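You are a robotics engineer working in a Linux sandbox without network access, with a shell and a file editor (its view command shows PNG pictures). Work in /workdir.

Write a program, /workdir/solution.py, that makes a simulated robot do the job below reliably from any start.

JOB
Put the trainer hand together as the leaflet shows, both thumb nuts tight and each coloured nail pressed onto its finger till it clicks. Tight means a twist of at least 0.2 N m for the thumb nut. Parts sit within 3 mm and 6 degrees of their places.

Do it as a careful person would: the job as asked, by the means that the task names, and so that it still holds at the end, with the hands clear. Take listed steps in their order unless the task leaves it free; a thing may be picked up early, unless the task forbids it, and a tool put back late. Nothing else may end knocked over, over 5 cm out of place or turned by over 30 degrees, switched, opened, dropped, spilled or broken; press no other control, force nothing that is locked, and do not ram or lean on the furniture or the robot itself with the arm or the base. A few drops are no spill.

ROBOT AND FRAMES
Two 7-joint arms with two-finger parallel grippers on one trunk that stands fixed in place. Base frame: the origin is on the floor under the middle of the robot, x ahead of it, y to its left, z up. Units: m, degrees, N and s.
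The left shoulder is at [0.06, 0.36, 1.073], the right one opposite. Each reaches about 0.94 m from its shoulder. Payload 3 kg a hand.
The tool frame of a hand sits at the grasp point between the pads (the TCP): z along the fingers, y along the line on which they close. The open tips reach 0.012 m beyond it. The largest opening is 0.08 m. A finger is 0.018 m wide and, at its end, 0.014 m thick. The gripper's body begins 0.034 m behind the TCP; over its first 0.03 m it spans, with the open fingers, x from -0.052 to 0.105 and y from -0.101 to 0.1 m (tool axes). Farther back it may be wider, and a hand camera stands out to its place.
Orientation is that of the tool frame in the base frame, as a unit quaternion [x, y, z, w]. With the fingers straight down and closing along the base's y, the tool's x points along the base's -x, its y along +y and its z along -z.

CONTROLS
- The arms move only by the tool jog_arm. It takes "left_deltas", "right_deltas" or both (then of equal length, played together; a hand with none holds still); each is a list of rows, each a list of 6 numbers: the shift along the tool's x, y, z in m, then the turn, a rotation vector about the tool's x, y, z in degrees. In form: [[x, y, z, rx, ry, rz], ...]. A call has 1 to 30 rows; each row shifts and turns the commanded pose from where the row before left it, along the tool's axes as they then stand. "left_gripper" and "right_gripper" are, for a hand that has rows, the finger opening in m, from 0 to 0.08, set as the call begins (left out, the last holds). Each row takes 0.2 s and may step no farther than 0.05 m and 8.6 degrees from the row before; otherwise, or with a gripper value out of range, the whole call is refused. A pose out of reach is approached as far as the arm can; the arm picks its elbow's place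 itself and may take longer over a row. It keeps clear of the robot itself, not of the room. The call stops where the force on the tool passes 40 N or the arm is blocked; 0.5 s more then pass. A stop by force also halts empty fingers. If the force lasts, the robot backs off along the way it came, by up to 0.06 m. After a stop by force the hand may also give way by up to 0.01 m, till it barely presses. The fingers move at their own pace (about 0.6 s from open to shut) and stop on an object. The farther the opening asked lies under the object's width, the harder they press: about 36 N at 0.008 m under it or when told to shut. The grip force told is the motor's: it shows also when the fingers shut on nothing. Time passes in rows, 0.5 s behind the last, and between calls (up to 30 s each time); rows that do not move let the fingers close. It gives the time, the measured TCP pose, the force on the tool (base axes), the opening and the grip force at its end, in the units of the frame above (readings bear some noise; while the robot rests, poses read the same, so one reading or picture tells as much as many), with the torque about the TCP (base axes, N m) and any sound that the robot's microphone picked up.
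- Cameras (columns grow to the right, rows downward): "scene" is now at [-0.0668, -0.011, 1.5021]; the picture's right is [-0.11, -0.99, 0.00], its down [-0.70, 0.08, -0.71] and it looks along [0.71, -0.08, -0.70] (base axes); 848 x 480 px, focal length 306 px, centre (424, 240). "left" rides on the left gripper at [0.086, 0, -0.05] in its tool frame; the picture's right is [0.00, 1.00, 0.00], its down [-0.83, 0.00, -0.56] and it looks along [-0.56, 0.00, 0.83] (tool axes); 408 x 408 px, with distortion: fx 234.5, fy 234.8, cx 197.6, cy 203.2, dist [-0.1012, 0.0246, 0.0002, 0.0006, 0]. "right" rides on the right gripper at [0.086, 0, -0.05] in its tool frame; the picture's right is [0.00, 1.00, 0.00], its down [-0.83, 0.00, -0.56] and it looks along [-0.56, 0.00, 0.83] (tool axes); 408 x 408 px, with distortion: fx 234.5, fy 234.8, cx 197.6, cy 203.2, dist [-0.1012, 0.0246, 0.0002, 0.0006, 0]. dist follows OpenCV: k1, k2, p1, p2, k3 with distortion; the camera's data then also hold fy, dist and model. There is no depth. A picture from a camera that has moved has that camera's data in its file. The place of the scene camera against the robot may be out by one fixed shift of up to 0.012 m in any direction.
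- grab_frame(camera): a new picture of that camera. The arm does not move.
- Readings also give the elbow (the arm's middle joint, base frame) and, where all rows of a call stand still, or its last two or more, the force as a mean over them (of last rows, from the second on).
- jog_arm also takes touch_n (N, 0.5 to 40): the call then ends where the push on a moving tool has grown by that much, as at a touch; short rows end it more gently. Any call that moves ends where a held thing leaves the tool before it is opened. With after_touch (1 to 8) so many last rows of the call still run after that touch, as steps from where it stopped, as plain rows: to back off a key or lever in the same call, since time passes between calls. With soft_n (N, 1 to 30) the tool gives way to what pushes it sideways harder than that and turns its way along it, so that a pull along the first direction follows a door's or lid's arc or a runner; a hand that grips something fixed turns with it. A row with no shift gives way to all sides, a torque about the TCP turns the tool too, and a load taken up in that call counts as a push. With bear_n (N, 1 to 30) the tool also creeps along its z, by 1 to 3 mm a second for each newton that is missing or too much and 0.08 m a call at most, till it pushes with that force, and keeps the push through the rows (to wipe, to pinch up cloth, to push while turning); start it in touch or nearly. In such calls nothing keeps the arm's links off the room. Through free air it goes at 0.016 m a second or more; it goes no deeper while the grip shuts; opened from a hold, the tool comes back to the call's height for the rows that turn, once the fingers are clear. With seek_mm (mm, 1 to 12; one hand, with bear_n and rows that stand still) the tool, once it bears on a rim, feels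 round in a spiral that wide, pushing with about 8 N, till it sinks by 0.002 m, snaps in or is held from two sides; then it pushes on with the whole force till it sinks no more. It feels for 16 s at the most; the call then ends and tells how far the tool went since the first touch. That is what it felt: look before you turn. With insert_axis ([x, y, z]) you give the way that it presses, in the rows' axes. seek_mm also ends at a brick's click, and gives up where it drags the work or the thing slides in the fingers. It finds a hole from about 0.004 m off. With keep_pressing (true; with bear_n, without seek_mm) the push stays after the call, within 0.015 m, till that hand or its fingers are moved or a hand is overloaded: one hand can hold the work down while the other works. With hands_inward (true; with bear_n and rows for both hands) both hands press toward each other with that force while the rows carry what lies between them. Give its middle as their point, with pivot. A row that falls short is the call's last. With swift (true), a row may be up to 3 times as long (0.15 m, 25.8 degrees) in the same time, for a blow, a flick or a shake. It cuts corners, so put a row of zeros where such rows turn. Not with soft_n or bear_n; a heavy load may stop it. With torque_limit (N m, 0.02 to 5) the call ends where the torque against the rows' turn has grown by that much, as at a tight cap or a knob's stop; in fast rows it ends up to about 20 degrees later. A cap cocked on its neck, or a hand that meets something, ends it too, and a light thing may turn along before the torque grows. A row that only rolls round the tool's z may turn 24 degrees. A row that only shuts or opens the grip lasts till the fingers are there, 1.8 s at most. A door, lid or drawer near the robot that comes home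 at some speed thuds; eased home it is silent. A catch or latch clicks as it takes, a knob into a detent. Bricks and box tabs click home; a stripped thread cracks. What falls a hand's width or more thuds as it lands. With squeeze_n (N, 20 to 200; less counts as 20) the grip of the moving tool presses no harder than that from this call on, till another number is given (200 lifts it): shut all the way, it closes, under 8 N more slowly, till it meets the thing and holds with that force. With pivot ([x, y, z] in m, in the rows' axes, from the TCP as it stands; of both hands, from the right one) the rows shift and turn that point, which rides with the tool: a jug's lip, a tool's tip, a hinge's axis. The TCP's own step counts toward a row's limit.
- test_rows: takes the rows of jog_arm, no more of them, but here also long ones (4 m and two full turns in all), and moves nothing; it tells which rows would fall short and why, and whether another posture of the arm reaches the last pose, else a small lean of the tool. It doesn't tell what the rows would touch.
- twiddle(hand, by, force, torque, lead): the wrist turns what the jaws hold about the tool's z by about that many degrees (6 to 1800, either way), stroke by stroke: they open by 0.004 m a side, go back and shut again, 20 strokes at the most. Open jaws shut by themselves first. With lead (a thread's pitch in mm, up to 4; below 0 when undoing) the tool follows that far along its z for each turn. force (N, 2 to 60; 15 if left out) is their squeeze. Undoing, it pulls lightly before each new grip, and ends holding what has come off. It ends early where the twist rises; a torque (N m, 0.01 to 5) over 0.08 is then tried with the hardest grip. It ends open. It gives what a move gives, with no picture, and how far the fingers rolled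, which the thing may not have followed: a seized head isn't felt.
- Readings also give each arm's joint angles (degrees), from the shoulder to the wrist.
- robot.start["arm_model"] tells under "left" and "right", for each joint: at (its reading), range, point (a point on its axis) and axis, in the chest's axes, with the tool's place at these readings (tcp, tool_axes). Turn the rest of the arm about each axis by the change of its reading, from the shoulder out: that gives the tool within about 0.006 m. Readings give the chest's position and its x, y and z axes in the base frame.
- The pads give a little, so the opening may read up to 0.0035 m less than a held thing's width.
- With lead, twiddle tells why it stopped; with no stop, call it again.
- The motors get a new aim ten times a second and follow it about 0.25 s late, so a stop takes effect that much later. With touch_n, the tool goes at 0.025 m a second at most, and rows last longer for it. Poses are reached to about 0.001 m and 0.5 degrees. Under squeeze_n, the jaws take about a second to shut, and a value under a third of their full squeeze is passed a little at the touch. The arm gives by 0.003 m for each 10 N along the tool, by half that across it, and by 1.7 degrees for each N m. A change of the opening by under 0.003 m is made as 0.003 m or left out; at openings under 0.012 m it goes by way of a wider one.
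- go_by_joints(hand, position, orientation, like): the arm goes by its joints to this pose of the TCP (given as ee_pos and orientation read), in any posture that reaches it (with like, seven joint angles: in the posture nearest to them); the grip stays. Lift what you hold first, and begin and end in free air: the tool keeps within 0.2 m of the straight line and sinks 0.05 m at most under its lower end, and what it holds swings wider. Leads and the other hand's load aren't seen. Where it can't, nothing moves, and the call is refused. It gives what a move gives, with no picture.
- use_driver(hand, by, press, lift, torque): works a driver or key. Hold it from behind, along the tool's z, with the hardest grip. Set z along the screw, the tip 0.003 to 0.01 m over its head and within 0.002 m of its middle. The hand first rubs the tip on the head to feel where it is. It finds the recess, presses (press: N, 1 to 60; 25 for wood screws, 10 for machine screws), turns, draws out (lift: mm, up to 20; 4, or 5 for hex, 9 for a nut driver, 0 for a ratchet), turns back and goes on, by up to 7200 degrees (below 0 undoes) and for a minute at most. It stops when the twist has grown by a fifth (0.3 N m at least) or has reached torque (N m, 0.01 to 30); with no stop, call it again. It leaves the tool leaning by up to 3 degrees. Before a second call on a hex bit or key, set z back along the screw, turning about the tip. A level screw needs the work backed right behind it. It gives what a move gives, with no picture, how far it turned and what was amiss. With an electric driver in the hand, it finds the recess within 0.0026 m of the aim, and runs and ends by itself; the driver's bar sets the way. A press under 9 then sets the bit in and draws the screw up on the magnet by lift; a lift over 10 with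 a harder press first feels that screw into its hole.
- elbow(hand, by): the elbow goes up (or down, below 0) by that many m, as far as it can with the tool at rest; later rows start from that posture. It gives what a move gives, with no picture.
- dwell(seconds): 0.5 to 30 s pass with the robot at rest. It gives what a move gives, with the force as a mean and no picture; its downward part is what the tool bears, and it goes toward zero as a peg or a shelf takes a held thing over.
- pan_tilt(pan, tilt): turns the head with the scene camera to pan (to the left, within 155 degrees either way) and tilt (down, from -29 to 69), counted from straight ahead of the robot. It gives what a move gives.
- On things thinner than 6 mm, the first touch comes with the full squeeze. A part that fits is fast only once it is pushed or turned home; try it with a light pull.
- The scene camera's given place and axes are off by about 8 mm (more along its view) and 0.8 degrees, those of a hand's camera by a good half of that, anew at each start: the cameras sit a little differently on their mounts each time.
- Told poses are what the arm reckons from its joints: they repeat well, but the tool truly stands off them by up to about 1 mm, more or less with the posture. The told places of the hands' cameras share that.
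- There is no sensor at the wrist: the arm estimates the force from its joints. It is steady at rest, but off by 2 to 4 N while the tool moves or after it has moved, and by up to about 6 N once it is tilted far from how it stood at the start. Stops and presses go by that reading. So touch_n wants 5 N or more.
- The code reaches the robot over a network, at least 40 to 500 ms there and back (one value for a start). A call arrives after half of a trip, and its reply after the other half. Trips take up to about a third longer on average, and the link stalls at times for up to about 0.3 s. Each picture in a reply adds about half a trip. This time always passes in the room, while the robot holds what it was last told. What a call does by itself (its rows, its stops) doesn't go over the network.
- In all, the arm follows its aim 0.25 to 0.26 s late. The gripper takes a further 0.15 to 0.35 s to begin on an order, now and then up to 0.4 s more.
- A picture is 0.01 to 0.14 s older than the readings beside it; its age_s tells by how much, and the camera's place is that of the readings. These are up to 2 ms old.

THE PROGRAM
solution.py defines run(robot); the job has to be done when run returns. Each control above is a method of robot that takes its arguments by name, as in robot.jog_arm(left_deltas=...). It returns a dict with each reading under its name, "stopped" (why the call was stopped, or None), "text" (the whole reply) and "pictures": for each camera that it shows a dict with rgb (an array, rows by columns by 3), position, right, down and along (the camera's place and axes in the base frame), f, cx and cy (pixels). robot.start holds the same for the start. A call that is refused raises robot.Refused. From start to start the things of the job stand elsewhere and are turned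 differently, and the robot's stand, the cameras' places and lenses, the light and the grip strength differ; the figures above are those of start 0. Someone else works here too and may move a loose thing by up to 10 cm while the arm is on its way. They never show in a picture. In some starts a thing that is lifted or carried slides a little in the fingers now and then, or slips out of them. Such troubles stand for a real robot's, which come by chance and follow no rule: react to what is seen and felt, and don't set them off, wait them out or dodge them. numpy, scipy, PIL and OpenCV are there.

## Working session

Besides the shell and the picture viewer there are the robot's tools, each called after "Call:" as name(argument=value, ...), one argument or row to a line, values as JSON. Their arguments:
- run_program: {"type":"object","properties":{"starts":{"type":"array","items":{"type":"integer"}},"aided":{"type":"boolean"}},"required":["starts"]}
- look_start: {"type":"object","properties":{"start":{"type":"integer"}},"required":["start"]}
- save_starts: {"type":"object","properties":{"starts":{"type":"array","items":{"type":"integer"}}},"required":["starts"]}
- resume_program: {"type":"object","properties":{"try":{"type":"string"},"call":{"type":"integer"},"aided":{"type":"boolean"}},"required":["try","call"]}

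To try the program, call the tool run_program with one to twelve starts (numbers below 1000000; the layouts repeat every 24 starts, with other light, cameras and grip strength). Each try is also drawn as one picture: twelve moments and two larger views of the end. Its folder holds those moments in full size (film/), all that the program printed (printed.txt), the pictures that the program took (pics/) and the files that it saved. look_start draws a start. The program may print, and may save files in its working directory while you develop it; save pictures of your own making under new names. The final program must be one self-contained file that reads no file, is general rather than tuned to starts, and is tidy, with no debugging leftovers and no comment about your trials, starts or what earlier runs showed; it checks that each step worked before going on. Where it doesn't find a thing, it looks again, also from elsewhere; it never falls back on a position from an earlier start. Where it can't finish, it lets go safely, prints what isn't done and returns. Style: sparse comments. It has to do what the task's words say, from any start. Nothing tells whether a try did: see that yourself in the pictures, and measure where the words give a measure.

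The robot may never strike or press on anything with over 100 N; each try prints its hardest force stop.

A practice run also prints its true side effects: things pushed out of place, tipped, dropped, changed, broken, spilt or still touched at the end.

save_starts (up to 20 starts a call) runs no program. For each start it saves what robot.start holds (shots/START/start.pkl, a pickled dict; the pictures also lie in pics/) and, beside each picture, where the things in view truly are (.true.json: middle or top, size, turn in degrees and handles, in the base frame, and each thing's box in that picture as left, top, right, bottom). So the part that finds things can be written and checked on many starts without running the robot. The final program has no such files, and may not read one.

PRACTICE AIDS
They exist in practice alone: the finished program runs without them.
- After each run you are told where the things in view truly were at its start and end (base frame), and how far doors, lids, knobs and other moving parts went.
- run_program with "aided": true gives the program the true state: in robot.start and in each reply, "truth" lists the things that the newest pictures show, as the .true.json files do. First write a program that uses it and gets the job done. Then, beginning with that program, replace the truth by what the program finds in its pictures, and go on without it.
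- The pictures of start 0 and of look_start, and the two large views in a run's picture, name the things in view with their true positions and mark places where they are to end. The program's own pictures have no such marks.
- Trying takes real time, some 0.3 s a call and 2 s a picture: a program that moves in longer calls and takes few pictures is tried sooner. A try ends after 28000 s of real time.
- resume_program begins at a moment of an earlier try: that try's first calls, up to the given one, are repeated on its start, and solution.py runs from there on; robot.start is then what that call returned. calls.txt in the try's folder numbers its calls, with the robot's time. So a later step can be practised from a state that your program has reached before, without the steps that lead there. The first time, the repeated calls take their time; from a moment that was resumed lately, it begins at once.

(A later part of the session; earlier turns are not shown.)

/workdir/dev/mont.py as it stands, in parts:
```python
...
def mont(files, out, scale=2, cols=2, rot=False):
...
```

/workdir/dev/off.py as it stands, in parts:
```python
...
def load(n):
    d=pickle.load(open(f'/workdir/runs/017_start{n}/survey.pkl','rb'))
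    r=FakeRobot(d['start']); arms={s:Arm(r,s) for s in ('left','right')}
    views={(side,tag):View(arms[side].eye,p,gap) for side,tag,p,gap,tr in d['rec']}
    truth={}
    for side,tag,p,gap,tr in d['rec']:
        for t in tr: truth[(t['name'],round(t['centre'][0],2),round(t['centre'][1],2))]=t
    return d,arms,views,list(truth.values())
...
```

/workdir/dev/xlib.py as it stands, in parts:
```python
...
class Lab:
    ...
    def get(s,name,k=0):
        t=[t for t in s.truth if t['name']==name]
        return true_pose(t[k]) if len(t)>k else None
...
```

```bash
cd /workdir && for s in 2 21 5 1 13 22; do echo "== $s"; sed -n '/survey/,$p' runs/023_start$s/trace.txt | grep -v "grasp\|track_base" | cut -c1-150 | head -30; done; cat dev/x2.py; cat dev/trace.py | head -130
```

```text
== 2
  41   100 survey edge (-0.001,0.556) missing [] shift (-95,50,0)
  41   100 PART ring finger
  46   111 inspect ring finger True score0.88 n336 area1261 err(0.5,0.4,0.1) yaw-89.1 tilt 90/90 at(777,-152,749) gap0.14
  46   111  pick ring finger r G(39,-10,7) lean1/90 open4 room3.0 c4.8 unsquare
  53   122  look_in_hand score0.88/0.88/0.88 n116 moved(-0.7,-0.2,-0.2)(0.2,-0.2,1.5) err(-0.6,-0.1,1.3) yaw-87.3 tilt 90/90
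  53   122  put_down ring finger r G(39,-11,7) lean1/90 open4 room3.0 c4.8 unsquare
  58   132  put_down at(610,0,751)
  62   136 inspect ring finger True score0.80 n360 area1277 err(0.0,0.4,-0.4) yaw-90.3 tilt 88/90 at(609,2,749) gap0.21
  62   136  nudge ring finger r shift(14,-0,-0) lean0 c0.2
  64   144   ~ jog_arm {'touch_n': 5} row 8 (right hand): touch  F (-0,1,-0) z31.1 gap0.0 []
  64   144      went (0.6,0.2,0.0) F (-0,1,-0)
  65   145      went (14.1,-0.7,-3.3) F (-0,0,-1)
  71   153 inspect ring finger True score0.87 n393 area1403 err(0.4,-0.2,-0.8) yaw-0.7 tilt 1/0 at(624,1,747) gap0.42
== 21
  41    98 survey edge (-0.000,0.556) missing [] shift (-70,0,0)
  41    98 PART ring finger
  46   108 inspect ring finger True score0.88 n342 area1253 err(0.1,-0.2,-0.5) yaw-88.8 tilt 88/90 at(710,-107,749) gap0.17
  46   108  pick ring finger r G(39,-10,8) lean7/82 open12 room0.3 c7.0 unsquare
  53   118  look_in_hand score0.85/0.85/0.84 n116 moved(0.3,0.7,-0.0)(-0.1,-0.6,-0.6) err(0.2,0.6,-0.4) yaw-170.1 tilt 89/92
  53   118  put_down ring finger r G(39,-10,8) lean7/82 open12 room0.3 c7.0 unsquare
  58   127  put_down at(630,-150,750)
  63   132 inspect ring finger True score0.79 n386 area1315 err(-0.7,0.1,-0.5) yaw-90.0 tilt 89/90 at(629,-149,748) gap0.23
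  63   132  nudge ring finger r shift(14,0,-0) lean0 c0.4
  65   139   ~ jog_arm {'touch_n': 5} row 8 (right hand): touch  F (0,-0,2) z30.3 gap0.0 []
  65   139      went (0.6,-0.2,0.1) F (0,-0,2)
  66   141      went (13.8,-0.2,-2.9) F (-0,-0,1)
  71   146 inspect ring finger True score0.90 n410 area1433 err(0.1,0.0,-0.5) yaw-1.5 tilt 49/49 at(635,-149,749) gap0.38
  71   146  pick ring finger l G(32,-6,13) lean6/43 open12 room2.7 c8.5 unsquare
  79   160  look_in_hand score0.69/0.69/0.47 n135 moved(0.5,0.6,-0.6)(3.0,-0.5,-0.4) err(-0.3,0.7,0.5) yaw-0.6 tilt 46/49
  79   160  put_down ring finger l G(32,-6,14) lean6/40 open12 room2.7 c8.5 unsquare
  84   173  put_down at(750,50,761)
  89   177 inspect ring finger True score0.82 n409 area1250 err(-0.8,0.5,-0.5) yaw0.6 tilt 0/0 at(749,53,761) gap0.38
== 5
  41    94 survey edge (-0.003,0.555) missing [] shift (-35,40,0)
  41    94 PART thumb
  46   100 inspect thumb True score0.83 n379 area1240 err(-0.5,-0.8,-0.9) yaw2.8 tilt 19/18 at(798,-417,760) gap0.29
  46   100 PART ring finger
  50   108 inspect ring finger True score0.75 n395 area1221 err(-0.1,-0.0,-0.6) yaw-0.3 tilt 2/0 at(903,-334,755) gap0.22
  50   108  nudge ring finger r shift(-11,4,0) lean24 c6.7
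  52   115   ~ jog_arm {'touch_n': 5} row 8 (right hand): touch  F (-1,-1,1) z38.4 gap0.0 []
  52   115      went (0.6,0.1,0.7) F (-1,-1,1)
  53   116      went (-7.2,3.7,0.6) F (3,-3,5)
  58   120 inspect ring finger True score0.78 n386 area1265 err(-0.2,0.3,-0.3) yaw-0.5 tilt 2/0 at(896,-331,755) gap0.35
== 1
  41    92 survey edge (0.000,0.557) missing [] shift (-40,10,0)
  41    92 PART index finger
  46   102 inspect index finger True score0.75 n404 area1345 err(0.1,-0.4,-0.2) yaw0.3 tilt 2/0 at(877,-295,755) gap0.16
  46   102  pick index finger r G(29,-1,19) lean17/17 open12 room0.9 c12.2 unsquare
  53   113  look_in_hand score0.83/0.85/0.85 n186 moved(0.0,-0.0,-1.0)(-1.9,0.2,-0.6) err(-0.4,-0.5,0.3) yaw-0.4 tilt 1/0
  53   113  put_down index finger r G(29,-2,20) lean17/18 open12 room0.9 c12.2 unsquare
  58   123  put_down at(730,25,761)
  63   129 inspect index finger True score0.86 n407 area1355 err(-0.3,0.5,-0.1) yaw0.2 tilt 2/0 at(730,25,761) gap0.38
== 13
  41   100 survey edge (0.001,0.556) missing [] shift (-65,-5,0)
  41   100 PART index finger
  46   109 inspect index finger True score0.86 n406 area1420 err(0.0,0.8,-1.0) yaw0.0 tilt 1/0 at(652,-314,747) gap0.41
  46   109 PART ring finger
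  50   114 inspect ring finger True score0.75 n400 area1367 err(-0.2,0.0,0.0) yaw0.1 tilt 2/0 at(851,-126,755) gap0.24
  50   114  pick ring finger r G(-4,1,12) lean13/11 open12 room2.6 c10.1 unsquare
  57   125  look_in_hand score0.84/0.83/0.83 n298 moved(1.4,0.4,0.2)(11.0,-1.4,1.3) err(-0.1,-0.3,-0.5) yaw-0.1 tilt 13/13
  57   125  put_down ring finger r G(-5,3,12) lean13/6 open12 room2.6 c10.1 unsquare
  62   137  put_down at(630,-125,747)
  66   140 inspect ring finger True score0.86 n404 area1375 err(-0.9,0.6,-1.0) yaw0.2 tilt 1/0 at(629,-126,747) gap0.42
== 22
  41    88 survey edge (0.001,0.557) missing [] shift (-85,-5,0)
  41    88 PART ring finger
  46    97 inspect ring finger True score0.79 n400 area1346 err(1.1,-0.3,1.0) yaw-0.2 tilt 2/0 at(887,-338,756) gap0.32
  46    97  pick ring finger r G(57,1,19) lean25/24 open4 room0.3 c16.5 unsquare
  53   109  look_in_hand score0.81/0.81/0.81 n197 moved(-0.7,-0.1,0.6)(-1.3,0.4,-0.1) err(0.4,-0.1,0.2) yaw0.2 tilt 3/1
  53   109  put_down ring finger r G(57,1,18) lean25/23 open4 room0.3 c16.5 unsquare
  58   122  put_down at(630,25,747)
  63   126 inspect ring finger True score0.84 n400 area1406 err(0.5,-1.1,-0.6) yaw0.2 tilt 1/0 at(631,24,747) gap0.38
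def _exp(j):
    j.survey(); sc=j.scene
    real=sc.base; sc.base=real
    for p in sc.parts:
        if not (p.is_finger or p.shape is CUSHION): continue
        def ok():
            sc.base=pose(base_shift(sc,j.arms))@real
            try: return j.plan(p)[0]
            finally: sc.base=real
        def easy(): return p.T is not None and p.T[2,2]>.95 and any(h.square for h in j.plan(p)[1])
        if easy(): continue
        _say('PART',p.name)
        for k in range(7):
            try:
                j.locate(p)
                if easy(): break
                if j.plan(p)[0]: break
                j.bring(p)
            except (Trouble,Lost) as e:
                _say('EXC',e); j.recover()
                if isinstance(e,Lost): break
    p=sc.steps[2][4]
    if not _S.wipes: return
    for p,angle in ((p,90),(p,0),(sc.steps[6][2],90),(sc.steps[5][0],0)):
        j.locate(p); rel=j.relief(p)
        for a in (angle,angle+180):
            shift=.02*turn(Z,heading(p.T[:3,0])+a)[:3,0]
            n=is_clear(sc,rel,p,shift) and wipe(j.arms,p,shift,pose(shift)@p.T,rel)
            if n: j.nudge(p,n); j.locate(p); break
Job.assemble=_exp
_S.wipes=False
_nudge=Job.nudge
def _n2(j,p,n):
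    go=Arm.go
    def spy(a,*g,**k):
        r=go(a,*g,**k)
        if 'touch_n' in k or 'bear_n' in k: _say('   went',_v((a.at[:3,3]-n.start[:3,3])/MM),'F',_v(a.force,0))
        return r
    Arm.go=spy
    try: _nudge(j,p,n)
    finally: Arm.go=go
Job.nudge=_n2


# ======== dev tracer
import pickle as _pk, time as _tm, traceback as _tb
_ORIG={'trainer hand base':(12.5,31,-37),'hand cushion':(0,-18.7,-4.8),'trainer palm':(5.7,-17.1,-11),'trainer hand back':(5.7,-17.1,-5.5),'wrist cuff':(0,0,-10.4),'thumb nut':(0,0,-7)}
_SH={'trainer hand base':BASE,'hand cushion':CUSHION,'trainer palm':PALM,'trainer hand back':BACK,'wrist cuff':CUFF,'thumb nut':NUT,'trainer thumb':FINGERS[68,10.2],'trainer medium finger':FINGERS[82,8.75],'trainer long finger':FINGERS[96,8.75],'trainer short finger':FINGERS[66,8.75]}
for _n,_L in (('trainer thumb',68),('trainer medium finger',82),('trainer long finger',96),('trainer short finger',66)): _ORIG[_n]=(-(_L-7.5)/2,0,-7.4)
for _c in NAILS: _ORIG[_c+' trainer nail']=(-4.7,0,-2.8); _SH[_c+' trainer nail']=NAILS[_c]
class _S: f=None; n=0; t=0; truth=[]; rec=[]; depth=0; job=None; fit=None; states=[]
def _say(*a):
    _S.f.write('%4d %5.0f '%(_S.n,_S.t)+' '*_S.depth+' '.join(str(x) for x in a)+'\n'); _S.f.flush()
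def _v(x,k=1): return '('+','.join('%.*f'%(k,v) for v in x)+')'
def _vs_truth(shape,T):
    ts=[t for t in _S.truth if _SH.get(t['name']) is shape]
    if not ts: return ''
    if T is None: return 'true '+' '.join(_v(np.array(t['centre'])/MM,0)+'t%d'%t['tilt'] for t in ts)
    cs=[put(T,-np.array(_ORIG[t['name']])*MM) for t in ts]; k=int(np.argmin([np.linalg.norm(c-t['centre']) for c,t in zip(cs,ts)])); t=ts[k]
    ex=-90 if ('finger' in t['name'] or t['name']=='trainer thumb' or 'nail' in t['name']) else 0
    dy=wrap(heading(T[:3,0])-t['yaw']-ex); dy=0 if shape is NUT else wrap(2*dy)/2 if shape is CUFF else dy
    return 'err'+_v((cs[k]-t['centre'])/MM)+' yaw%.1f tilt %.0f/%d'%(dy,np.degrees(np.arccos(np.clip(T[2,2],-1,1))),t['tilt'])
class _Spy:
    def __init__(s,r): s.r=r; s.start=r.start; s.Refused=r.Refused
    def __getattr__(s,name):
        def call(**k):
            try: r=getattr(s.r,name)(**k)
            except s.r.Refused as e: _say('REFUSED',name,e); raise
            _S.n+=1; _S.t=r.get('time_s',_S.t)
            if r.get('truth') and r.get('pictures'): _S.truth=r['truth']
            _S.rec.append((name,k,{a:({c:{x:y for x,y in p.items() if x!='rgb'} for c,p in b.items()} if a=='pictures' else b) for a,b in r.items() if a!='text'}))
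            if r.get('stopped') or r.get('heard') or name=='twiddle':
                h=k.get('hand') or ('left' if 'left_deltas' in k else 'right')
                _say('~',name,{a:b for a,b in k.items() if a in('touch_n','bear_n','by')},str(r.get('stopped')).split('; the commanded')[0].replace('the force on the tool changed by as much as was asked','touch').replace('stopped in ','')[:130],'HEARD '+str(r['heard']) if r.get('heard') else '','F',_v(r[h+'_force'],0),'z%.1f'%(r[h+'_ee_pos'][2]*1000-740),'gap%.1f'%(r[h+'_finger_gap']*1000),[b for a,b in r.items() if 'went' in a or 'rolled' in a])
            return r
        return call
_fit_init=Fit.__init__
def _init(s,*a,**k): _fit_init(s,*a,**k); _S.fit=s; _S.fits.append(s)
_S.fits=[]; Fit.__init__=_init
def _state(j):
    sc=j.scene
    return dict(edge=sc.edge,base=sc.base,boards=[sc.boards[b] for b in BOARDS],parts=[(p.T,p.last,p.mounted,list(p.tried),p.placed,p.fast) for p in sc.parts],eyes=[(a.eye.on_tool,a.eye.mount,a.eye.datum,a.eye.white) for a in j.arms],aims=[a.aim for a in j.arms],shoulders=[a.shoulder for a in j.arms],active=j.arms.index(j.active))
def _hold(h): return '%s %s G%s lean%.0f/%.0f open%.0f room%.1f c%.1f%s'%(h.part.name,h.arm.side[0],_v(h.G[:3,3]/MM,0),lean(h.start) if h.start is not None else -1,lean(h.G),(h.opening-h.width)/MM,h.room/MM,h.cost,'' if h.square else ' unsquare')
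def _wrap(name,pre=None,post=None):
    old=getattr(Job,name)
    def new(j,*a,**k):
        if name in('mount','inspect','pick','look_in_hand','bring','put_down'): _S.states.append((name,getattr(a[0],'name',None) or a[0].part.name,_S.n,_state(j),getattr(a[0],'G',None)))
        c=pre(j,*a) if pre else None
        if isinstance(c,str): _say(name,c)
        _S.depth+=1; _S.fits=[]
        try: r=old(j,*a,**k)
        except Exception as e: _S.depth-=1; _say(name,'!!',type(e).__name__,e); raise
        _S.depth-=1
        if post: _say(name,post(j,r,c,*a))
        return r
    setattr(Job,name,new)
def _insp(j,r,c,p,*a):
    f=[f for f in _S.fits if f.T is p.T] or sorted([f for f in _S.fits if hasattr(f,'merit')],key=lambda f:-f.merit)[:1]
    s='%s %s '%(p.name,r)+('score%.2f n%d area%.0f '%(f[0].score,f[0].count,f[0].area) if f else '')+_vs_truth(p.shape,p.T if r else None)
    if r:
        m=j.misplacement(p)
        riv=[g.merit for g in _S.fits if hasattr(g,'merit') and (g.shape is not p.shape or g.T[:3,2]@p.T[:3,2]<.7)]
        s+=' seat(%.1f,%.1f,%.1f)'%(m[0]/MM,m[1]/MM,m[2]) if m[0]<.02 else ' at'+_v(p.centre/MM,0)+(' gap%.2f'%(f[0].merit-max(riv)) if riv and f else '')
    return s
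def _hand(j,r,G,h):
    d=log(G@inv(h.G)); f=_S.fits[0]
    return 'score%s n%d moved%s%s '%('/'.join('%.2f'%g.score for g in _S.fits),f.count,_v(d[:3]/MM),_v(np.degrees(d[3:])))+_vs_truth(h.part.shape,h.arm.at@inv(h.G))
_wrap('mount',lambda j,p:p.name)
_wrap('inspect',None,_insp)
_wrap('pick',lambda j,h:_hold(h))
_wrap('grasp',lambda j,h,T:'look score%.2f n%d corr%s'%(_S.fit.score,_S.fit.count,_v((T[:3,3]-h.start[:3,3])/MM)),lambda j,r,c,h,T:'gap%.1f F%s'%(h.arm.gap/MM,_v(h.arm.force,0)))
_wrap('look_in_hand',lambda j,h:h.G,_hand)
_wrap('place',lambda j,h,r:'lift%.1f lean%.0f play%.0f c%.1f'%(r.goal[2,3]/MM,lean(j.scene.base@h.part.seat@r.goal@h.G),r.play/MM,r.cost))
_wrap('thread',lambda j,a,T,h:(_S.fit.score,_S.fit.count,_aim(j,a,T)),lambda j,r,c,a,T,h:'%s off%s F%s | hover base %.2f n%d %s'%(r,_v((a.arm.at[:3,3]-T[:3,3])/MM),_v(a.arm.force,0),*c))
def _tp(t):
    extra=-90 if ('finger' in t['name'] or t['name']=='trainer thumb' or 'nail' in t['name']) else 0
    return pose(t['centre'])@turn(Z,t['yaw']+extra)@flat(*_ORIG[t['name']])
def _true(shape,near):
    ts=[t for t in _S.truth if _SH.get(t['name']) is shape]
    return min(ts,key=lambda t:np.linalg.norm(near-t['centre'])) if ts else None
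def _aim(j,h,T):
    # true miss (seat frame) if the tool goes to T, from the truth in the last picture
    p=h.part; seat=j.scene.base@p.seat; mid=put(seat,p.shape.centre); t=_true(p.shape,mid); host=p.host.shape if p.host else BASE; u=_true(host,mid)
    if t is None or u is None or _S.looked is None: return ''
    goal=_tp(u)@inv(p.host.drawn if p.host else ALONE)@p.drawn
    now=_tp(t)[:3,3]+T[:3,3]-_S.looked[h.arm.side]
    return 'miss'+_v((seat[:3,:3].T@(now-goal[:3,3]))[:2]/MM)
_S.looked={}
_look=Arm.look
def _lk(a): _S.looked[a.side]=a.at[:3,3].copy(); return _look(a)
Arm.look=_lk
_wrap('press_on',lambda j,h:(_S.fit.score,_S.fit.count,_aim(j,h,j.scene.base@h.part.seat@h.G)),lambda j,r,c,h:'%s fast=%s off%s F%s | hover base %.2f n%d %s'%(r,h.part.fast,_v(put(inv(j.scene.base@h.part.seat),(h.arm.at@inv(h.G))[:3,3])/MM),_v(h.arm.force,0),*c))
def _pr(j,r,c,a,force,free,floor):
    o=put(inv(j.scene.base@a.load.part.seat),(a.at@inv(a.load.G))[:3,3])/MM if a.load else (a.at[:3,3]-(0,0,floor))/MM
    return 'to%d at%s F%.1f h%.1f'%(force,_v(o),a.force[2]-free,o[2]+.285*(a.force[2]-free))
_wrap('press',None,_pr)
_wrap('press_home',None,lambda j,r,c,n:str(r))
_wrap('nudge',lambda j,p,n:'%s %s shift%s lean%.0f c%.1f'%(p.name,n.arm.side[0],_v(n.shift/MM,0),lean(n.start),n.cost))
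_wrap('track_base',None,lambda j,r,c,v:'%s score%.2f n%d '%(r,_S.fit.score,_S.fit.count)+_vs_truth(BASE,j.scene.base))
_wrap('calibrate',None,lambda j,r,c,v:'%s score%.2f mount%s '%(r,_S.fit.score,_v(v[0].eye.mount[:3,3]/MM))+_vs_truth(BASE,j.scene.base))
_wrap('feel_table',None,lambda j,r,c,a:'%.1f'%(a.eye.datum[2,3]/MM))
_wrap('survey',None,lambda j,r,c:'edge %s missing %s shift %s'%(_v(j.scene.edge,3),[p.name for p in j.scene.parts if p.T is None],_v(base_shift(j.scene,j.arms)/MM,0)))
_wrap('put_down',lambda j,h:_hold(h),lambda j,r,c,h:'at'+_v(h.part.centre/MM,0))
_wrap('hand_over',lambda j,h:'',lambda j,r,c,h:_hold(r))
_wrap('tighten',None,lambda j,r,c,n:str(r))
_wrap('recover',lambda j:'')
_wrap('draw_base_near',None,lambda j,r,c:'rest '+_v(base_shift(j.scene,j.arms)/MM,0))
_wrap('bring'); _wrap('review')
_job_init=Job.__init__
def _ji(j,r): _job_init(j,r); _S.job=j; _hook(j)
Job.__init__=_ji
def _hook(j): pass
def _restore(j,st):
    sc=j.scene; sc.edge,sc.base=st['edge'],st['base']; sc.boards=dict(zip(BOARDS,st['boards']))
    for p,(T,last,m,tried,*r) in zip(sc.parts,st['parts']):
        p.T,p.last,p.mounted,p.tried=T,last,m,list(tried)
        if r: p.placed,p.fast=r
    for a,e,aim,sh in zip(j.arms,st['eyes'],st['aims'],st['shoulders']): a.eye.on_tool,a.eye.mount,a.eye.datum,a.eye.white=e; a.aim=aim; a.shoulder=sh; a.read(a.reply)
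    j.active=j.arms[st['active']]
_run=run
def run(robot):
    _S.f=open('trace.txt','w'); _S.truth=robot.start.get('truth') or []; t0=_tm.process_time()
    if len(robot.start.get('pictures',{}))<3:
        st=robot.dwell(seconds=.5); st['pictures']={h:robot.grab_frame(camera=h)['pictures'][h] for h in ('left','right')}; st['arm_model']={h:{'point':[[.06,y,0]]} for h,y in (('left',.36),('right',-.36))}; robot.start=st
    try: _run(_Spy(robot))
    except Exception: _say(_tb.format_exc()); print(_tb.format_exc()[-400:])
    finally:
        _pk.dump(dict(start={a:b for a,b in robot.start.items() if a!='text'},rec=_S.rec,states=_S.states),open('rec.pkl','wb'))
        print('sim %.0f s, cpu %.0f s, calls %d'%(_S.t,_tm.process_time()-t0,_S.n))
```

```bash
cd /workdir && ls runs/023_start8 runs/023_start8/pics | head -70; cat dev/t10.py; cat dev/mont.py; cat dev/res.py; cat mk.sh
```

```text
runs/023_start8:
calls.txt
film
film.png
pics
printed.txt
rec.pkl
solution.py
trace.txt

runs/023_start8/pics:
000_left.json
000_left.png
000_right.json
000_right.png
000_scene.json
000_scene.png
003_left.json
003_left.png
006_left.json
006_left.png
008_left.json
008_left.png
011_left.json
011_left.png
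013_left.json
013_left.png
015_left.json
015_left.png
018_left.json
018_left.png
020_left.json
020_left.png
024_right.json
024_right.png
026_right.json
026_right.png
029_right.json
029_right.png
031_right.json
031_right.png
033_right.json
033_right.png
036_right.json
036_right.png
038_right.json
038_right.png
040_right.json
040_right.png
054_right.json
054_right.png
056_right.json
056_right.png
059_right.json
059_right.png
068_right.json
068_right.png
071_right.json
071_right.png
073_right.json
073_right.png
075_right.json
075_right.png
078_right.json
078_right.png
080_right.json
080_right.png
089_right.json
089_right.png
091_right.json
# planner test on surveyed scenes (cached)
exec(open('/workdir/dev/off.py').read())
import os
def scene_of(n):
    f=f'/workdir/tmp/scene{n}.pkl'
    if not os.path.exists(f):
        d,arms,views,truth,sc=surveyed(n)
        for p in sc.parts:
            t=match(p,truth)
            if t is not None and t['tilt']<3: p.T=true_pose(t)
        pickle.dump((sc.edge,sc.base,[sc.boards[b] for b in BOARDS],[p.T for p in sc.parts]),open(f,'wb'))
    d,arms,views,truth=load(n); sc=Scene(); sc.edge,sc.base,b,ts=pickle.load(open(f,'rb')); sc.boards=dict(zip(BOARDS,b))
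    for p,T in zip(sc.parts,ts): p.T=T
    return sc,[arms['left'],arms['right']]
def desc(h):
    G=h.G; return '%s G(%s) lean %.0f roll %.0f play %.0f room %.1f c%.1f'%(h.arm.side[0],','.join('%.0f'%v for v in G[:3,3]/MM),lean(h.part.T@G),np.degrees(np.arcsin(G[2,1])),(h.opening-h.width)/MM,h.room/MM,h.cost)
if __name__=='__main__':
  for n in [int(a) for a in sys.argv[1:]] or STARTS:
    sc,arms=scene_of(n); t0=time.time(); sh=base_shift(sc,arms); sc.base=pose(sh)@sc.base
    print('==',n,'shift',(sh/MM).round()[:2],'stud stretch',[round(min(a.stance(pose(put(sc.base,np.array([0,y,75])*MM))@DOWN)[0] for a in arms),3) for y in (0,56)],'%.1fs'%(time.time()-t0))
    for p in sc.parts:
        t0=time.time(); rel=Relief(sc.things(p)); opts=[holds(a,p,rel) for a in arms]
        plans=[r for r in (best_release(o,sc.base,rel) for o in opts) if r]
        if plans:
            h,r=min(plans,key=lambda x:x[1].cost)
            if r.cost>10 or len(sys.argv)==2: print('  %-13s'%p.name,desc(h),'| lean %.0f lift %.1f play %.0f total %.1f'%(lean(sc.base@p.seat@r.goal@h.G),r.goal[2,3]/MM,r.play/MM,r.cost),'%.1fs'%(time.time()-t0))
        else: print('  %-13s'%p.name,'NO DIRECT up %.2f'%p.T[2,2],[len(o) for o in opts],[desc(o[0]) for o in opts if o],[(n.shift/MM).round() if n else None for n in (roll_over(sc,arms,p,rel),None if any(opts) else draw_clear(sc,arms,p,rel))],'%.1fs'%(time.time()-t0))
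        p.mounted=True
import sys, cv2, numpy as np
def mont(files, out, scale=2, cols=2, rot=False):
    ims=[]
    for f in files:
        im=cv2.imread(f) if isinstance(f,str) else f
        if rot: im=im[::-1,::-1]
        im=cv2.resize(im,None,fx=scale,fy=scale,interpolation=cv2.INTER_CUBIC)
        if isinstance(f,str): cv2.putText(im,f.split('/')[-1],(5,18),0,0.55,(0,255,255),1,cv2.LINE_AA)
        ims.append(im)
    H=max(i.shape[0] for i in ims); W=max(i.shape[1] for i in ims)
    rows=(len(ims)+cols-1)//cols
    o=np.zeros((rows*H,cols*W,3),np.uint8)
    for k,i in enumerate(ims): o[k//cols*H:k//cols*H+i.shape[0],k%cols*W:k%cols*W+i.shape[1]]=i
    cv2.imwrite(out,o)
if __name__=='__main__':
    mont(sys.argv[5:],sys.argv[1],float(sys.argv[2]),int(sys.argv[3]),bool(int(sys.argv[4])))
# usage: python3 dev/res.py RUN CALL  -> dev/_state.py (restores the job's state at that call)
import pickle,sys,base64,zlib
d=pickle.load(open(f'/workdir/runs/{sys.argv[1]}/rec.pkl','rb')); n=int(sys.argv[2])
st=[x for x in d['states'] if x[2]<=n][-1]; print(st[:3])
open('/workdir/dev/_state.py','w').write(f"import base64,zlib\n_ST=_pk.loads(zlib.decompress(base64.b64decode({base64.b64encode(zlib.compress(pickle.dumps(st[3])))!r})))\ndef _hook(j): _restore(j,_ST)\nJob.survey=lambda j:None\nJob.draw_base_near=lambda j:None\n")
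#!/bin/bash
# mk.sh [dev files...] : build solution.py
cd /workdir; cat src/*.py "$@" > solution.py; python3 -m py_compile solution.py && wc -l solution.py
```

```bash
cd /workdir && ls runs/023_start8/pics | tail -14 | tr '\n' ' '; python3 dev/mont.py tmp/m.png 1.6 2 1 runs/023_start8/pics/054_right.png runs/023_start8/pics/059_right.png runs/023_start8/pics/080_right.png $(ls runs/023_start8/pics/*right.png | tail -1)
```

```text
071_right.json 071_right.png 073_right.json 073_right.png 075_right.json 075_right.png 078_right.json 078_right.png 080_right.json 080_right.png 089_right.json 089_right.png 091_right.json 091_right.png 
```

View /workdir/tmp/m.png

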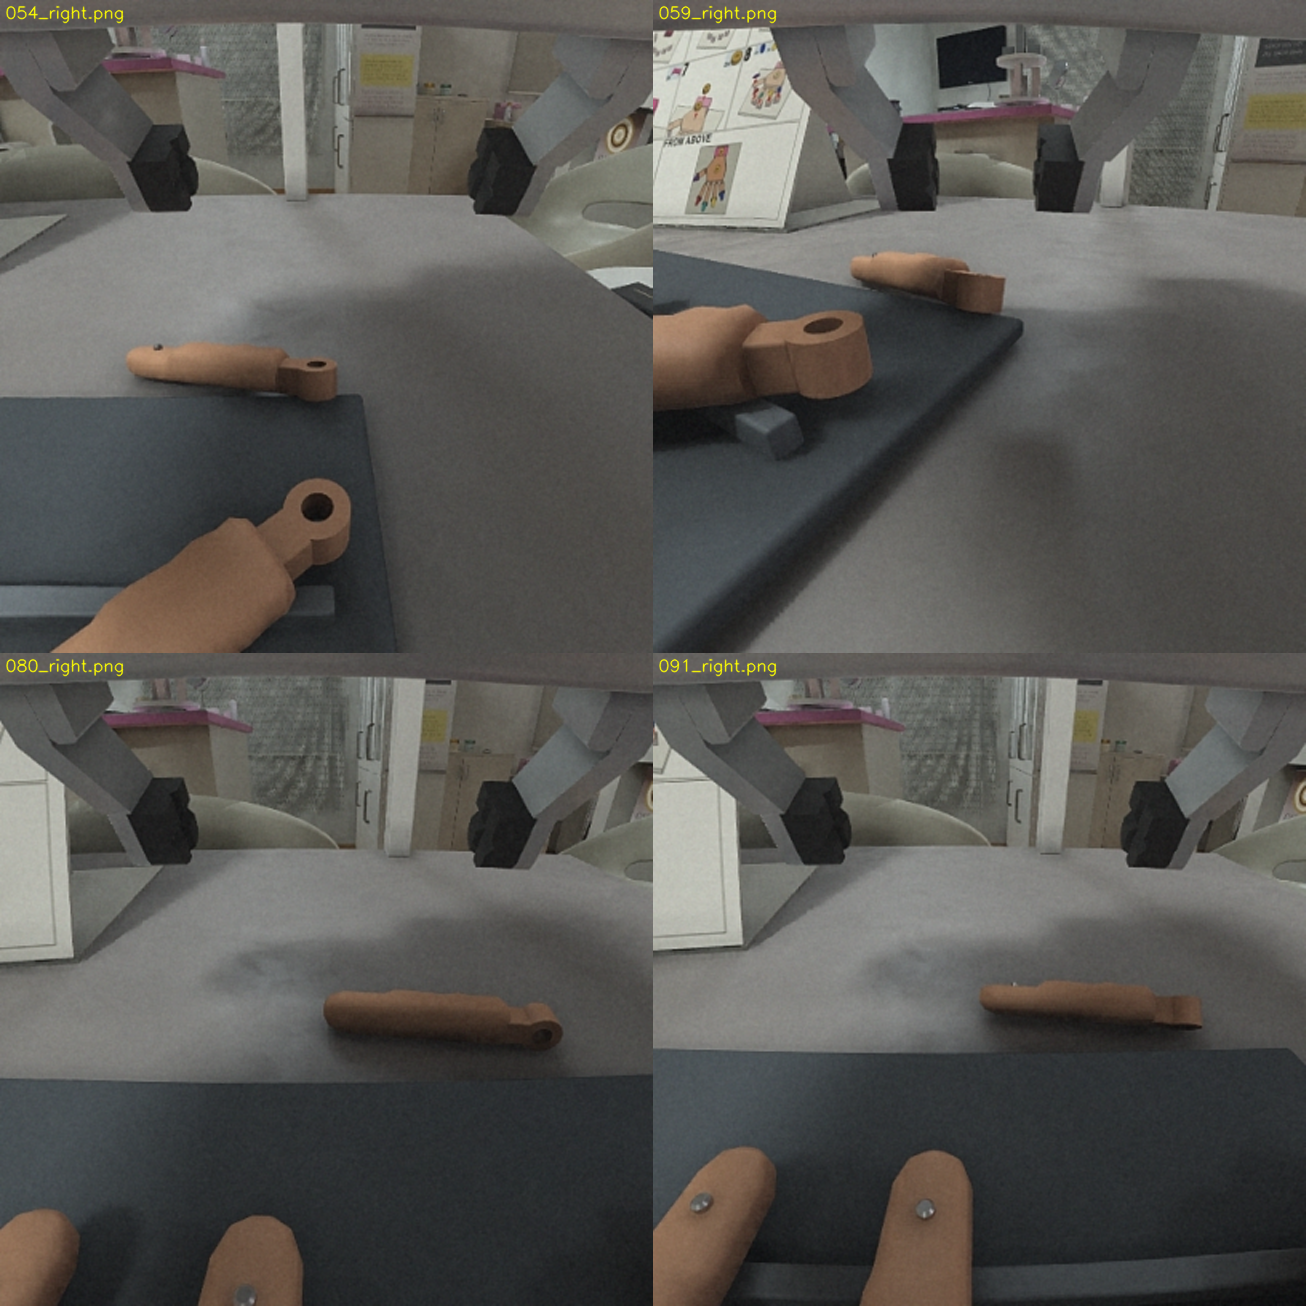

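```bash
cd /workdir && time python3 dev/t10.py 2>&1 | grep -E "==|NO DIRECT" | cut -c1-230
```

```text
== 0 shift [-50.  25.] stud stretch [np.float64(0.691), np.float64(0.737)] 0.2s
  cushion       NO DIRECT up 1.00 [0, 0] [] [None, array([-8., -8.,  0.])] 1.1s
  thumb         NO DIRECT up 1.00 [0, 1411] ['r G(32,0,12) lean 0 roll 0 play 12 room 6.7 c0.3'] [None, None] 0.6s
  purple nail   NO DIRECT up 1.00 [0, 1500] ['r G(2,0,9) lean 0 roll 0 play 12 room 8.6 c0.3'] [None, None] 0.3s
== 2 shift [-95.  50.] stud stretch [np.float64(0.645), np.float64(0.695)] 0.2s
  ring finger   NO DIRECT up -0.10 [3, 283] ['l G(11,-9,7) lean 37 roll -90 play 4 room 0.3 c14.8', 'r G(39,-11,7) lean 6 roll 90 play 12 room 1.7 c3.0'] [None, None] 0.2s
== 3 shift [-110.   15.] stud stretch [np.float64(0.629), np.float64(0.68)] 0.1s
  ring finger   NO DIRECT up 0.02 [0, 92] ['r G(54,-10,7) lean 8 roll 90 play 4 room 2.1 c6.6'] [None, None] 0.2s
== 5 shift [-35.  40.] stud stretch [np.float64(0.666), np.float64(0.707)] 0.2s
  ring finger   NO DIRECT up 1.00 [0, 0] [] [None, array([-11.,  -5.,   0.])] 1.1s
== 7 shift [-60.  20.] stud stretch [np.float64(0.649), np.float64(0.695)] 0.1s
  cuff          NO DIRECT up -1.00 [102, 5] ['l G(0,-0,3) lean 1 roll 0 play 12 room 3.6 c0.7', 'r G(0,-7,3) lean 37 roll 0 play 12 room 1.1 c8.7'] [None, None] 0.1s
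== 8 shift [-70. -20.] stud stretch [np.float64(0.642), np.float64(0.697)] 0.1s
  ring finger   NO DIRECT up 0.96 [0, 4] ['r G(-10,8,15) lean 32 roll 0 play 12 room 0.7 c13.0'] [None, None] 0.1s
== 10 shift [-105.   45.] stud stretch [np.float64(0.647), np.float64(0.696)] 0.1s
  middle finger NO DIRECT up -0.91 [0, 593] ['r G(38,2,0) lean 7 roll -16 play 12 room 2.9 c7.8'] [None, None] 0.5s
== 14 shift [-75.  45.] stud stretch [np.float64(0.613), np.float64(0.664)] 0.2s
  little finger NO DIRECT up -0.99 [0, 540] ['r G(30,0,-2) lean 5 roll 0 play 12 room 2.9 c1.3'] [None, None] 0.3s
== 16 shift [-70.  15.] stud stretch [np.float64(0.648), np.float64(0.696)] 0.1s
  little finger NO DIRECT up -0.99 [0, 221] ['r G(25,0,-2) lean 3 roll 0 play 12 room 2.9 c1.7'] [None, None] 0.2s
  ring finger   NO DIRECT up -1.00 [16, 258] ['l G(-6,-2,-4) lean 7 roll 0 play 7 room 1.1 c11.4', 'r G(39,0,-3) lean 1 roll 0 play 12 room 2.5 c3.2'] [None, None] 0.4s
== 17 shift [-85. -70.] stud stretch [np.float64(0.583), np.float64(0.536)] 0.2s
  thumb         NO DIRECT up -0.89 [0, 0] [] [None, array([-8., -9.,  0.])] 1.4s
  ring finger   NO DIRECT up -0.99 [0, 48] ['r G(-9,-3,-4) lean 16 roll 0 play 12 room 2.5 c8.5'] [None, None] 0.1s
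== 19 shift [-60. -25.] stud stretch [np.float64(0.67), np.float64(0.645)] 0.1s
  little finger NO DIRECT up -0.99 [0, 61] ['r G(34,0,-2) lean 7 roll 0 play 12 room 2.1 c1.9'] [None, None] 0.1s
  middle finger NO DIRECT up -1.00 [0, 524] ['r G(46,0,-3) lean 2 roll 0 play 12 room 2.5 c1.9'] [None, None] 0.5s
  ring finger   NO DIRECT up -0.99 [0, 543] ['r G(43,0,-2) lean 9 roll 0 play 12 room 2.4 c2.1'] [None, None] 0.3s
  cuff          NO DIRECT up -1.00 [94, 57] ['l G(0,-0,5) lean 1 roll 0 play 12 room 2.3 c0.7', 'r G(0,0,5) lean 1 roll 0 play 12 room 2.3 c0.9'] [None, None] 0.1s
== 23 shift [-100.   10.] stud stretch [np.float64(0.598), np.float64(0.579)] 0.2s
  index finger  NO DIRECT up 1.00 [0, 243] ['r G(47,0,16) lean 8 roll 0 play 12 room 3.1 c1.4'] [None, None] 0.4s
real	1m28.797s
user	1m39.471s
sys	0m0.434s
```

```bash
cd /workdir && cat dev/off.py | head -70; ls shots runs | tr '\n' ' '
```

```text
import pickle, glob, sys, time
src=''.join(open(f).read() for f in sorted(glob.glob('/workdir/src/*.py')))
exec(compile(src,'src','exec'))
exec(open('/workdir/dev/xlib.py').read())
sys.path.insert(0,'/workdir/dev')
from mont import mont
STARTS=[0,2,3,5,7,8,10,14,16,17,19,23]
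class FakeRobot:
    def __init__(s,start): s.start=start
def load(n):
    d=pickle.load(open(f'/workdir/runs/017_start{n}/survey.pkl','rb'))
    r=FakeRobot(d['start']); arms={s:Arm(r,s) for s in ('left','right')}
    views={(side,tag):View(arms[side].eye,p,gap) for side,tag,p,gap,tr in d['rec']}
    truth={}
    for side,tag,p,gap,tr in d['rec']:
        for t in tr: truth[(t['name'],round(t['centre'][0],2),round(t['centre'][1],2))]=t
    return d,arms,views,list(truth.values())
def balance(eye, views, z=.74):
    p=[]
    for v in views:
        im,ok=v.plan(v.raw.astype(np.float32),np.arange(.58,.95,.004),np.arange(-.3,.3,.004),z); p.append(im[ok])
    q=np.log(np.vstack(p)+5); uv=q-q[:,1:2]
    g=np.median(uv,0)
    for r in (.15,.08,.05,.04): g=np.median(uv[np.linalg.norm(uv-g,axis=1)<r],0)
    eye.white=np.exp(g).astype(np.float32)
def draw(v,things,scale=3,crop=True,held=False,pad=25):
    im=cv2.resize(np.clip(v.rgb,0,255).astype(np.uint8)[...,::-1].copy(),None,fx=scale,fy=scale,interpolation=cv2.INTER_CUBIC); allp=[]
    for shape,T,*col in things:
        M=inv(v.eye.on_tool@v.eye.mount if held else v.camera)@T
        p,_,rim=outline(v,shape,M,1.5)
        if not len(p): continue
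        uv=v.pixels(put(M,p)); allp.append(uv)
        for q in uv: cv2.circle(im,tuple(np.round(((q+.5)*scale-.5)*8).astype(int).tolist()),5,col[0] if col else (0,255,0),-1,cv2.LINE_AA,3)
    if crop and allp:
        a=np.vstack(allp); lo=np.clip(a.min(0)-pad,0,400).astype(int)*scale; hi=np.clip(a.max(0)+pad,8,408).astype(int)*scale
        im=im[lo[1]:max(hi[1],lo[1]+9),lo[0]:max(hi[0],lo[0]+9)]
    return im
def err(T,Tt):
    d=log(inv(Tt)@T); return np.round(np.r_[(T[:3,3]-Tt[:3,3])/MM,np.degrees(d[3:])],1)
np.set_printoptions(suppress=True,linewidth=200)
def calibrated(n):
    d,arms,views,truth=load(n)
    B=true_pose([t for t in truth if t['name']=='trainer hand base'][0]); fits={}
    for side in ('left','right'):
        eye=arms[side].eye; vs=[v for (s,t),v in views.items() if s==side]
        balance(eye,[views[side,'A']])
        for v in vs: v.refresh()
        cs=[v for (s,t),v in views.items() if s==side and t[0] in 'cA']
        fits[side]=Fit([(BASE,np.eye(4))],B,cs,sigmas((20,20,.3),(.1,.1,10)),(14,10,7,5,3,2,1.5,1.2),mounts=True); fits[side].views=cs
        for v in vs: v.refresh()
    return d,arms,views,truth,fits,B
SH={'hand cushion':CUSHION,'trainer palm':PALM,'trainer hand back':BACK,'wrist cuff':CUFF,'thumb nut':NUT,'trainer thumb':FINGERS[68,10.2],'trainer medium finger':FINGERS[82,8.75],'trainer long finger':FINGERS[96,8.75],'trainer short finger':FINGERS[66,8.75]}
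for c in NAILS: SH[c+' trainer nail']=NAILS[c]
def parts_of(truth):
    out=[]
    for t in truth:
        if t['name'] in SH and not any(o['name']==t['name'] and np.linalg.norm(np.subtract(o['centre'],t['centre']))<.012 for o in out): out.append(t)
    return out
def match(part,truth):
    ts=[t for t in parts_of(truth) if SH[t['name']] is part.shape]
    if not ts or part.T is None: return None
    return min(ts,key=lambda t:np.linalg.norm(np.array(t['centre'])-part.centre))
def surveyed(n,tags='ABCD'):
    d,arms,views,truth,fits,B=calibrated(n)
    sc=Scene(); sc.base=fits['left'].T; vs=[v for (s,k),v in views.items() if k in tags]
    sc.edge=front_edge(vs); sc.find_parts(vs,sc.parts); sc.find_boards(vs)
    return d,arms,views,truth,sc
runs: 002_start1 004_start0 005_start0 006_start0 007_start0 008_start0 009_start13 010_start13 011_start13 011_start37 012_start13 013_start13 014_start13 015_start13 016_start13 017_start0 017_start10 017_start14 017_start16 017_start17 017_start19 017_start2 017_start23 017_start3 017_start5 017_start7 017_start8 018_start2 019_start13 019_start2 020_start10 020_start13 020_start17 020_start19 020_start2 020_start7 021_start2 022_start0 022_start17 022_start2 022_start21 022_start3 022_start5 022_start8 023_start1 023_start13 023_start2 023_start21 023_start22 023_start5 023_start8  shots: 0 1 10 11 12 13 14 15 16 17 18 19 2 20 21 22 23 3 4 5 6 7 8 9 
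```

```bash
cd /workdir && cat dev/xlib.py | head -50; python3 - <<'E'
import json,glob
for n in range(24):
    t=json.load(open(glob.glob(f'shots/{n}/**/*scene*.true.json',recursive=True)[0]))
    t=t if isinstance(t,list) else t.get('things',t)
    if n==0: print(t[0].keys(), sorted({x['name'] for x in t}))
    s=[]
    for x in t:
        if 'finger' in x['name'] or x['name']=='trainer thumb':
            c=x['centre']
            if c[0]>0.855 or x['tilt']>12: s.append('%s(%.0f,%.0f,%.0f)y%.0f t%.0f'%(x['name'][8:12],c[0]*1e3,c[1]*1e3,c[2]*1e3-740,x['yaw'],x['tilt']))
    print(n,len(t),' '.join(s))
E
```

```text
import pickle
from PIL import Image
ORIG={'trainer hand base':(12.5,31,-37),'hand cushion':(0,-18.7,-4.8),'trainer palm':(5.7,-17.1,-11),'trainer hand back':(5.7,-17.1,-5.5),'wrist cuff':(0,0,-10.4),'thumb nut':(0,0,-7)}
for n,L in (('trainer thumb',68),('trainer medium finger',82),('trainer long finger',96),('trainer short finger',66)): ORIG[n]=(-(L-7.5)/2,0,-7.4)
for c in NAILS: ORIG[c+' trainer nail']=(-4.7,0,-2.8)
def true_pose(t):
    extra=-90 if ('finger' in t['name'] or t['name']=='trainer thumb' or 'nail' in t['name']) else 0
    return pose(t['centre'])@turn(Z,t['yaw']+extra)@flat(*ORIG[t['name']])
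class Lab:
    def __init__(s,robot):
        if len(robot.start.get('pictures',{}))<3:
            am=robot.start.get('arm_model') or {h:{'point':[[.06,y,0]]} for h,y in (('left',.36),('right',-.36))}; st=robot.dwell(seconds=1); st['pictures']={h:robot.grab_frame(camera=h)['pictures'][h] for h in ('left','right')}; st['arm_model']=am; robot.start=st
        s.r=robot; s.L=Arm(robot,'left'); s.R=Arm(robot,'right'); s.truth=list(robot.start.get('truth') or [])
    def see(s,cam='scene',name=None):
        r=s.r.grab_frame(camera=cam); s.truth=r['truth']
        if name:
            p=r['pictures'][cam]; Image.fromarray(p['rgb']).save(f'snap_{name}.png'); pickle.dump((p,r['truth']),open(f'snap_{name}.pkl','wb'))
        return r['truth']
    def get(s,name,k=0):
        t=[t for t in s.truth if t['name']==name]
        return true_pose(t[k]) if len(t)>k else None
    def tell(s,*names):
        for t in s.truth:
            if any(n in t['name'] for n in names): print('   true',t['name'],t['centre'],t['yaw'],t['tilt'],t['foot_top_z'])
def grip(x,y,z,yaw,pitch=0):
    return flat(x,y,z,yaw)@DOWN@turn(Y,-pitch)
def say(a,tag,ref=None):
    d='' if ref is None else np.round((a.at[:3,3]-ref[:3,3])/MM,1)
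    t=a.reply['text']; snd=[l for l in t.split('\n') if 'sound' in l or 'heard' in l]
    print(tag,d,'F',a.force,'gap',a.gap,'t',a.reply['time_s'],(a.reply['stopped'] or '')[-150:],snd)
def pick(a,P,G,op,lift=.07):
    T=P@G; print("" if a.reaches(T) else "FAR",end="")
    a.go(raised(a.aim,max(0,.87-a.aim[2,3])),raised(T,.09),opening=op); a.go(raised(T,.01),T,step=.025); a.set_jaws(0); say(a,'shut',T)
    s=a.go(raised(T,lift),step=.025)
    if s: say(a,'lift')
def seek(a,n=8,mm=5):
    a.jog([[0.]*6]*2,bear_n=n,seek_mm=mm,insert_axis=[float(v) for v in a.aim[:3,:3].T@-Z]); print('   seek',a.reply.get(f'the {a.side} tool went since the first touch'),a.reply['stopped'])
def setdown(a,goal,G,top,op,dz=0):
    H=lambda z: raised(goal,z*MM)@G
    print("" if a.reaches(H(0)) else "FAR",end="")
    s=a.go(raised(a.aim,max(0,.845-a.aim[2,3])),raised(H(0),.845-H(0)[2,3]),H(top+3),step=.03)
    if s: say(a,'carry')
    s=a.go(H(dz),step=.005,touch_n=7); say(a,'down',H(0))
    if s and a.at[2,3]-H(0)[2,3]>.003+dz*MM: seek(a); say(a,'after seek',H(0)); a.go(raised(a.aim,.001))
    a.set_jaws(op); a.go(raised(a.aim,.06))
def brief(a):
    print('     ',{k:v for k,v in a.reply.items() if not k.startswith(('left','right','chest','head','text','pictures','truth','time','stopped in'))})
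dict_keys(['name', 'centre', 'size', 'yaw', 'tilt', 'foot_top_z', 'box']) ['hand cushion', 'purple trainer nail', 'red trainer nail', 'teal trainer nail', 'thumb nut', 'trainer hand back', 'trainer hand base', 'trainer long finger', 'trainer medium finger', 'trainer palm', 'trainer short finger', 'trainer thumb', 'wrist cuff', 'yellow trainer nail']
0 16 
1 16 medi(877,-295,16)y11 t0
2 16 medi(777,-152,9)y178 t90
3 16 medi(644,-395,9)y-85 t90
4 16 
5 16 thum(798,-416,21)y-26 t18 medi(903,-334,16)y-154 t0
6 16 
7 16 
8 16 medi(910,-393,12)y163 t17
9 16 
10 16 medi(900,-456,8)y-97 t0 long(789,-238,22)y-150 t16
11 16 
12 16 long(861,-357,20)y-92 t6
13 16 
14 16 
15 16 
16 16 medi(728,-138,7)y-94 t179
17 16 thum(782,-250,18)y-178 t32 medi(914,-217,13)y102 t7
18 16 
19 16 long(626,-396,7)y-1 t180
20 16 thum(857,-459,19)y-77 t6
21 16 medi(710,-106,9)y176 t90
22 16 medi(886,-338,15)y-161 t0
23 16 
```

```bash
cd /workdir && cat > dev/t14.py <<'E'
import json,glob,cv2,numpy as np,sys
sys.path.insert(0,'/workdir/dev')
from mont import mont
ims=[]
for n in (0,3,5,8,10,17,19,20):
    f=glob.glob(f'/workdir/shots/{n}/**/*scene.png',recursive=True)[0]; c=json.load(open(f[:-4]+'.json')); im=cv2.imread(f)
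    x,y=np.meshgrid(np.arange(1.3,.45,-.004),np.arange(.95,-.95,-.004),indexing='ij'); p=np.stack([x,y,0*x+.74],-1)-c['position']
    d=p@np.array(c['along']); u=c['cx']+c['f']*(p@np.array(c['right']))/d; v=c['cy']+c['f']*(p@np.array(c['down']))/d
    o=cv2.remap(im,u.astype('f4'),v.astype('f4'),cv2.INTER_LINEAR)
    for yy in (-.6,.6): o[:,int((.95-yy)/.004)]=(0,0,255)
    o[int((1.3-.93)/.004)]=(0,0,255); cv2.putText(o,str(n),(5,18),0,.6,(0,255,255),1)
    ims.append(o)
mont(ims,'/workdir/tmp/m.png',1.2,2)
E
python3 dev/t14.py
```

```text
(no output)
```

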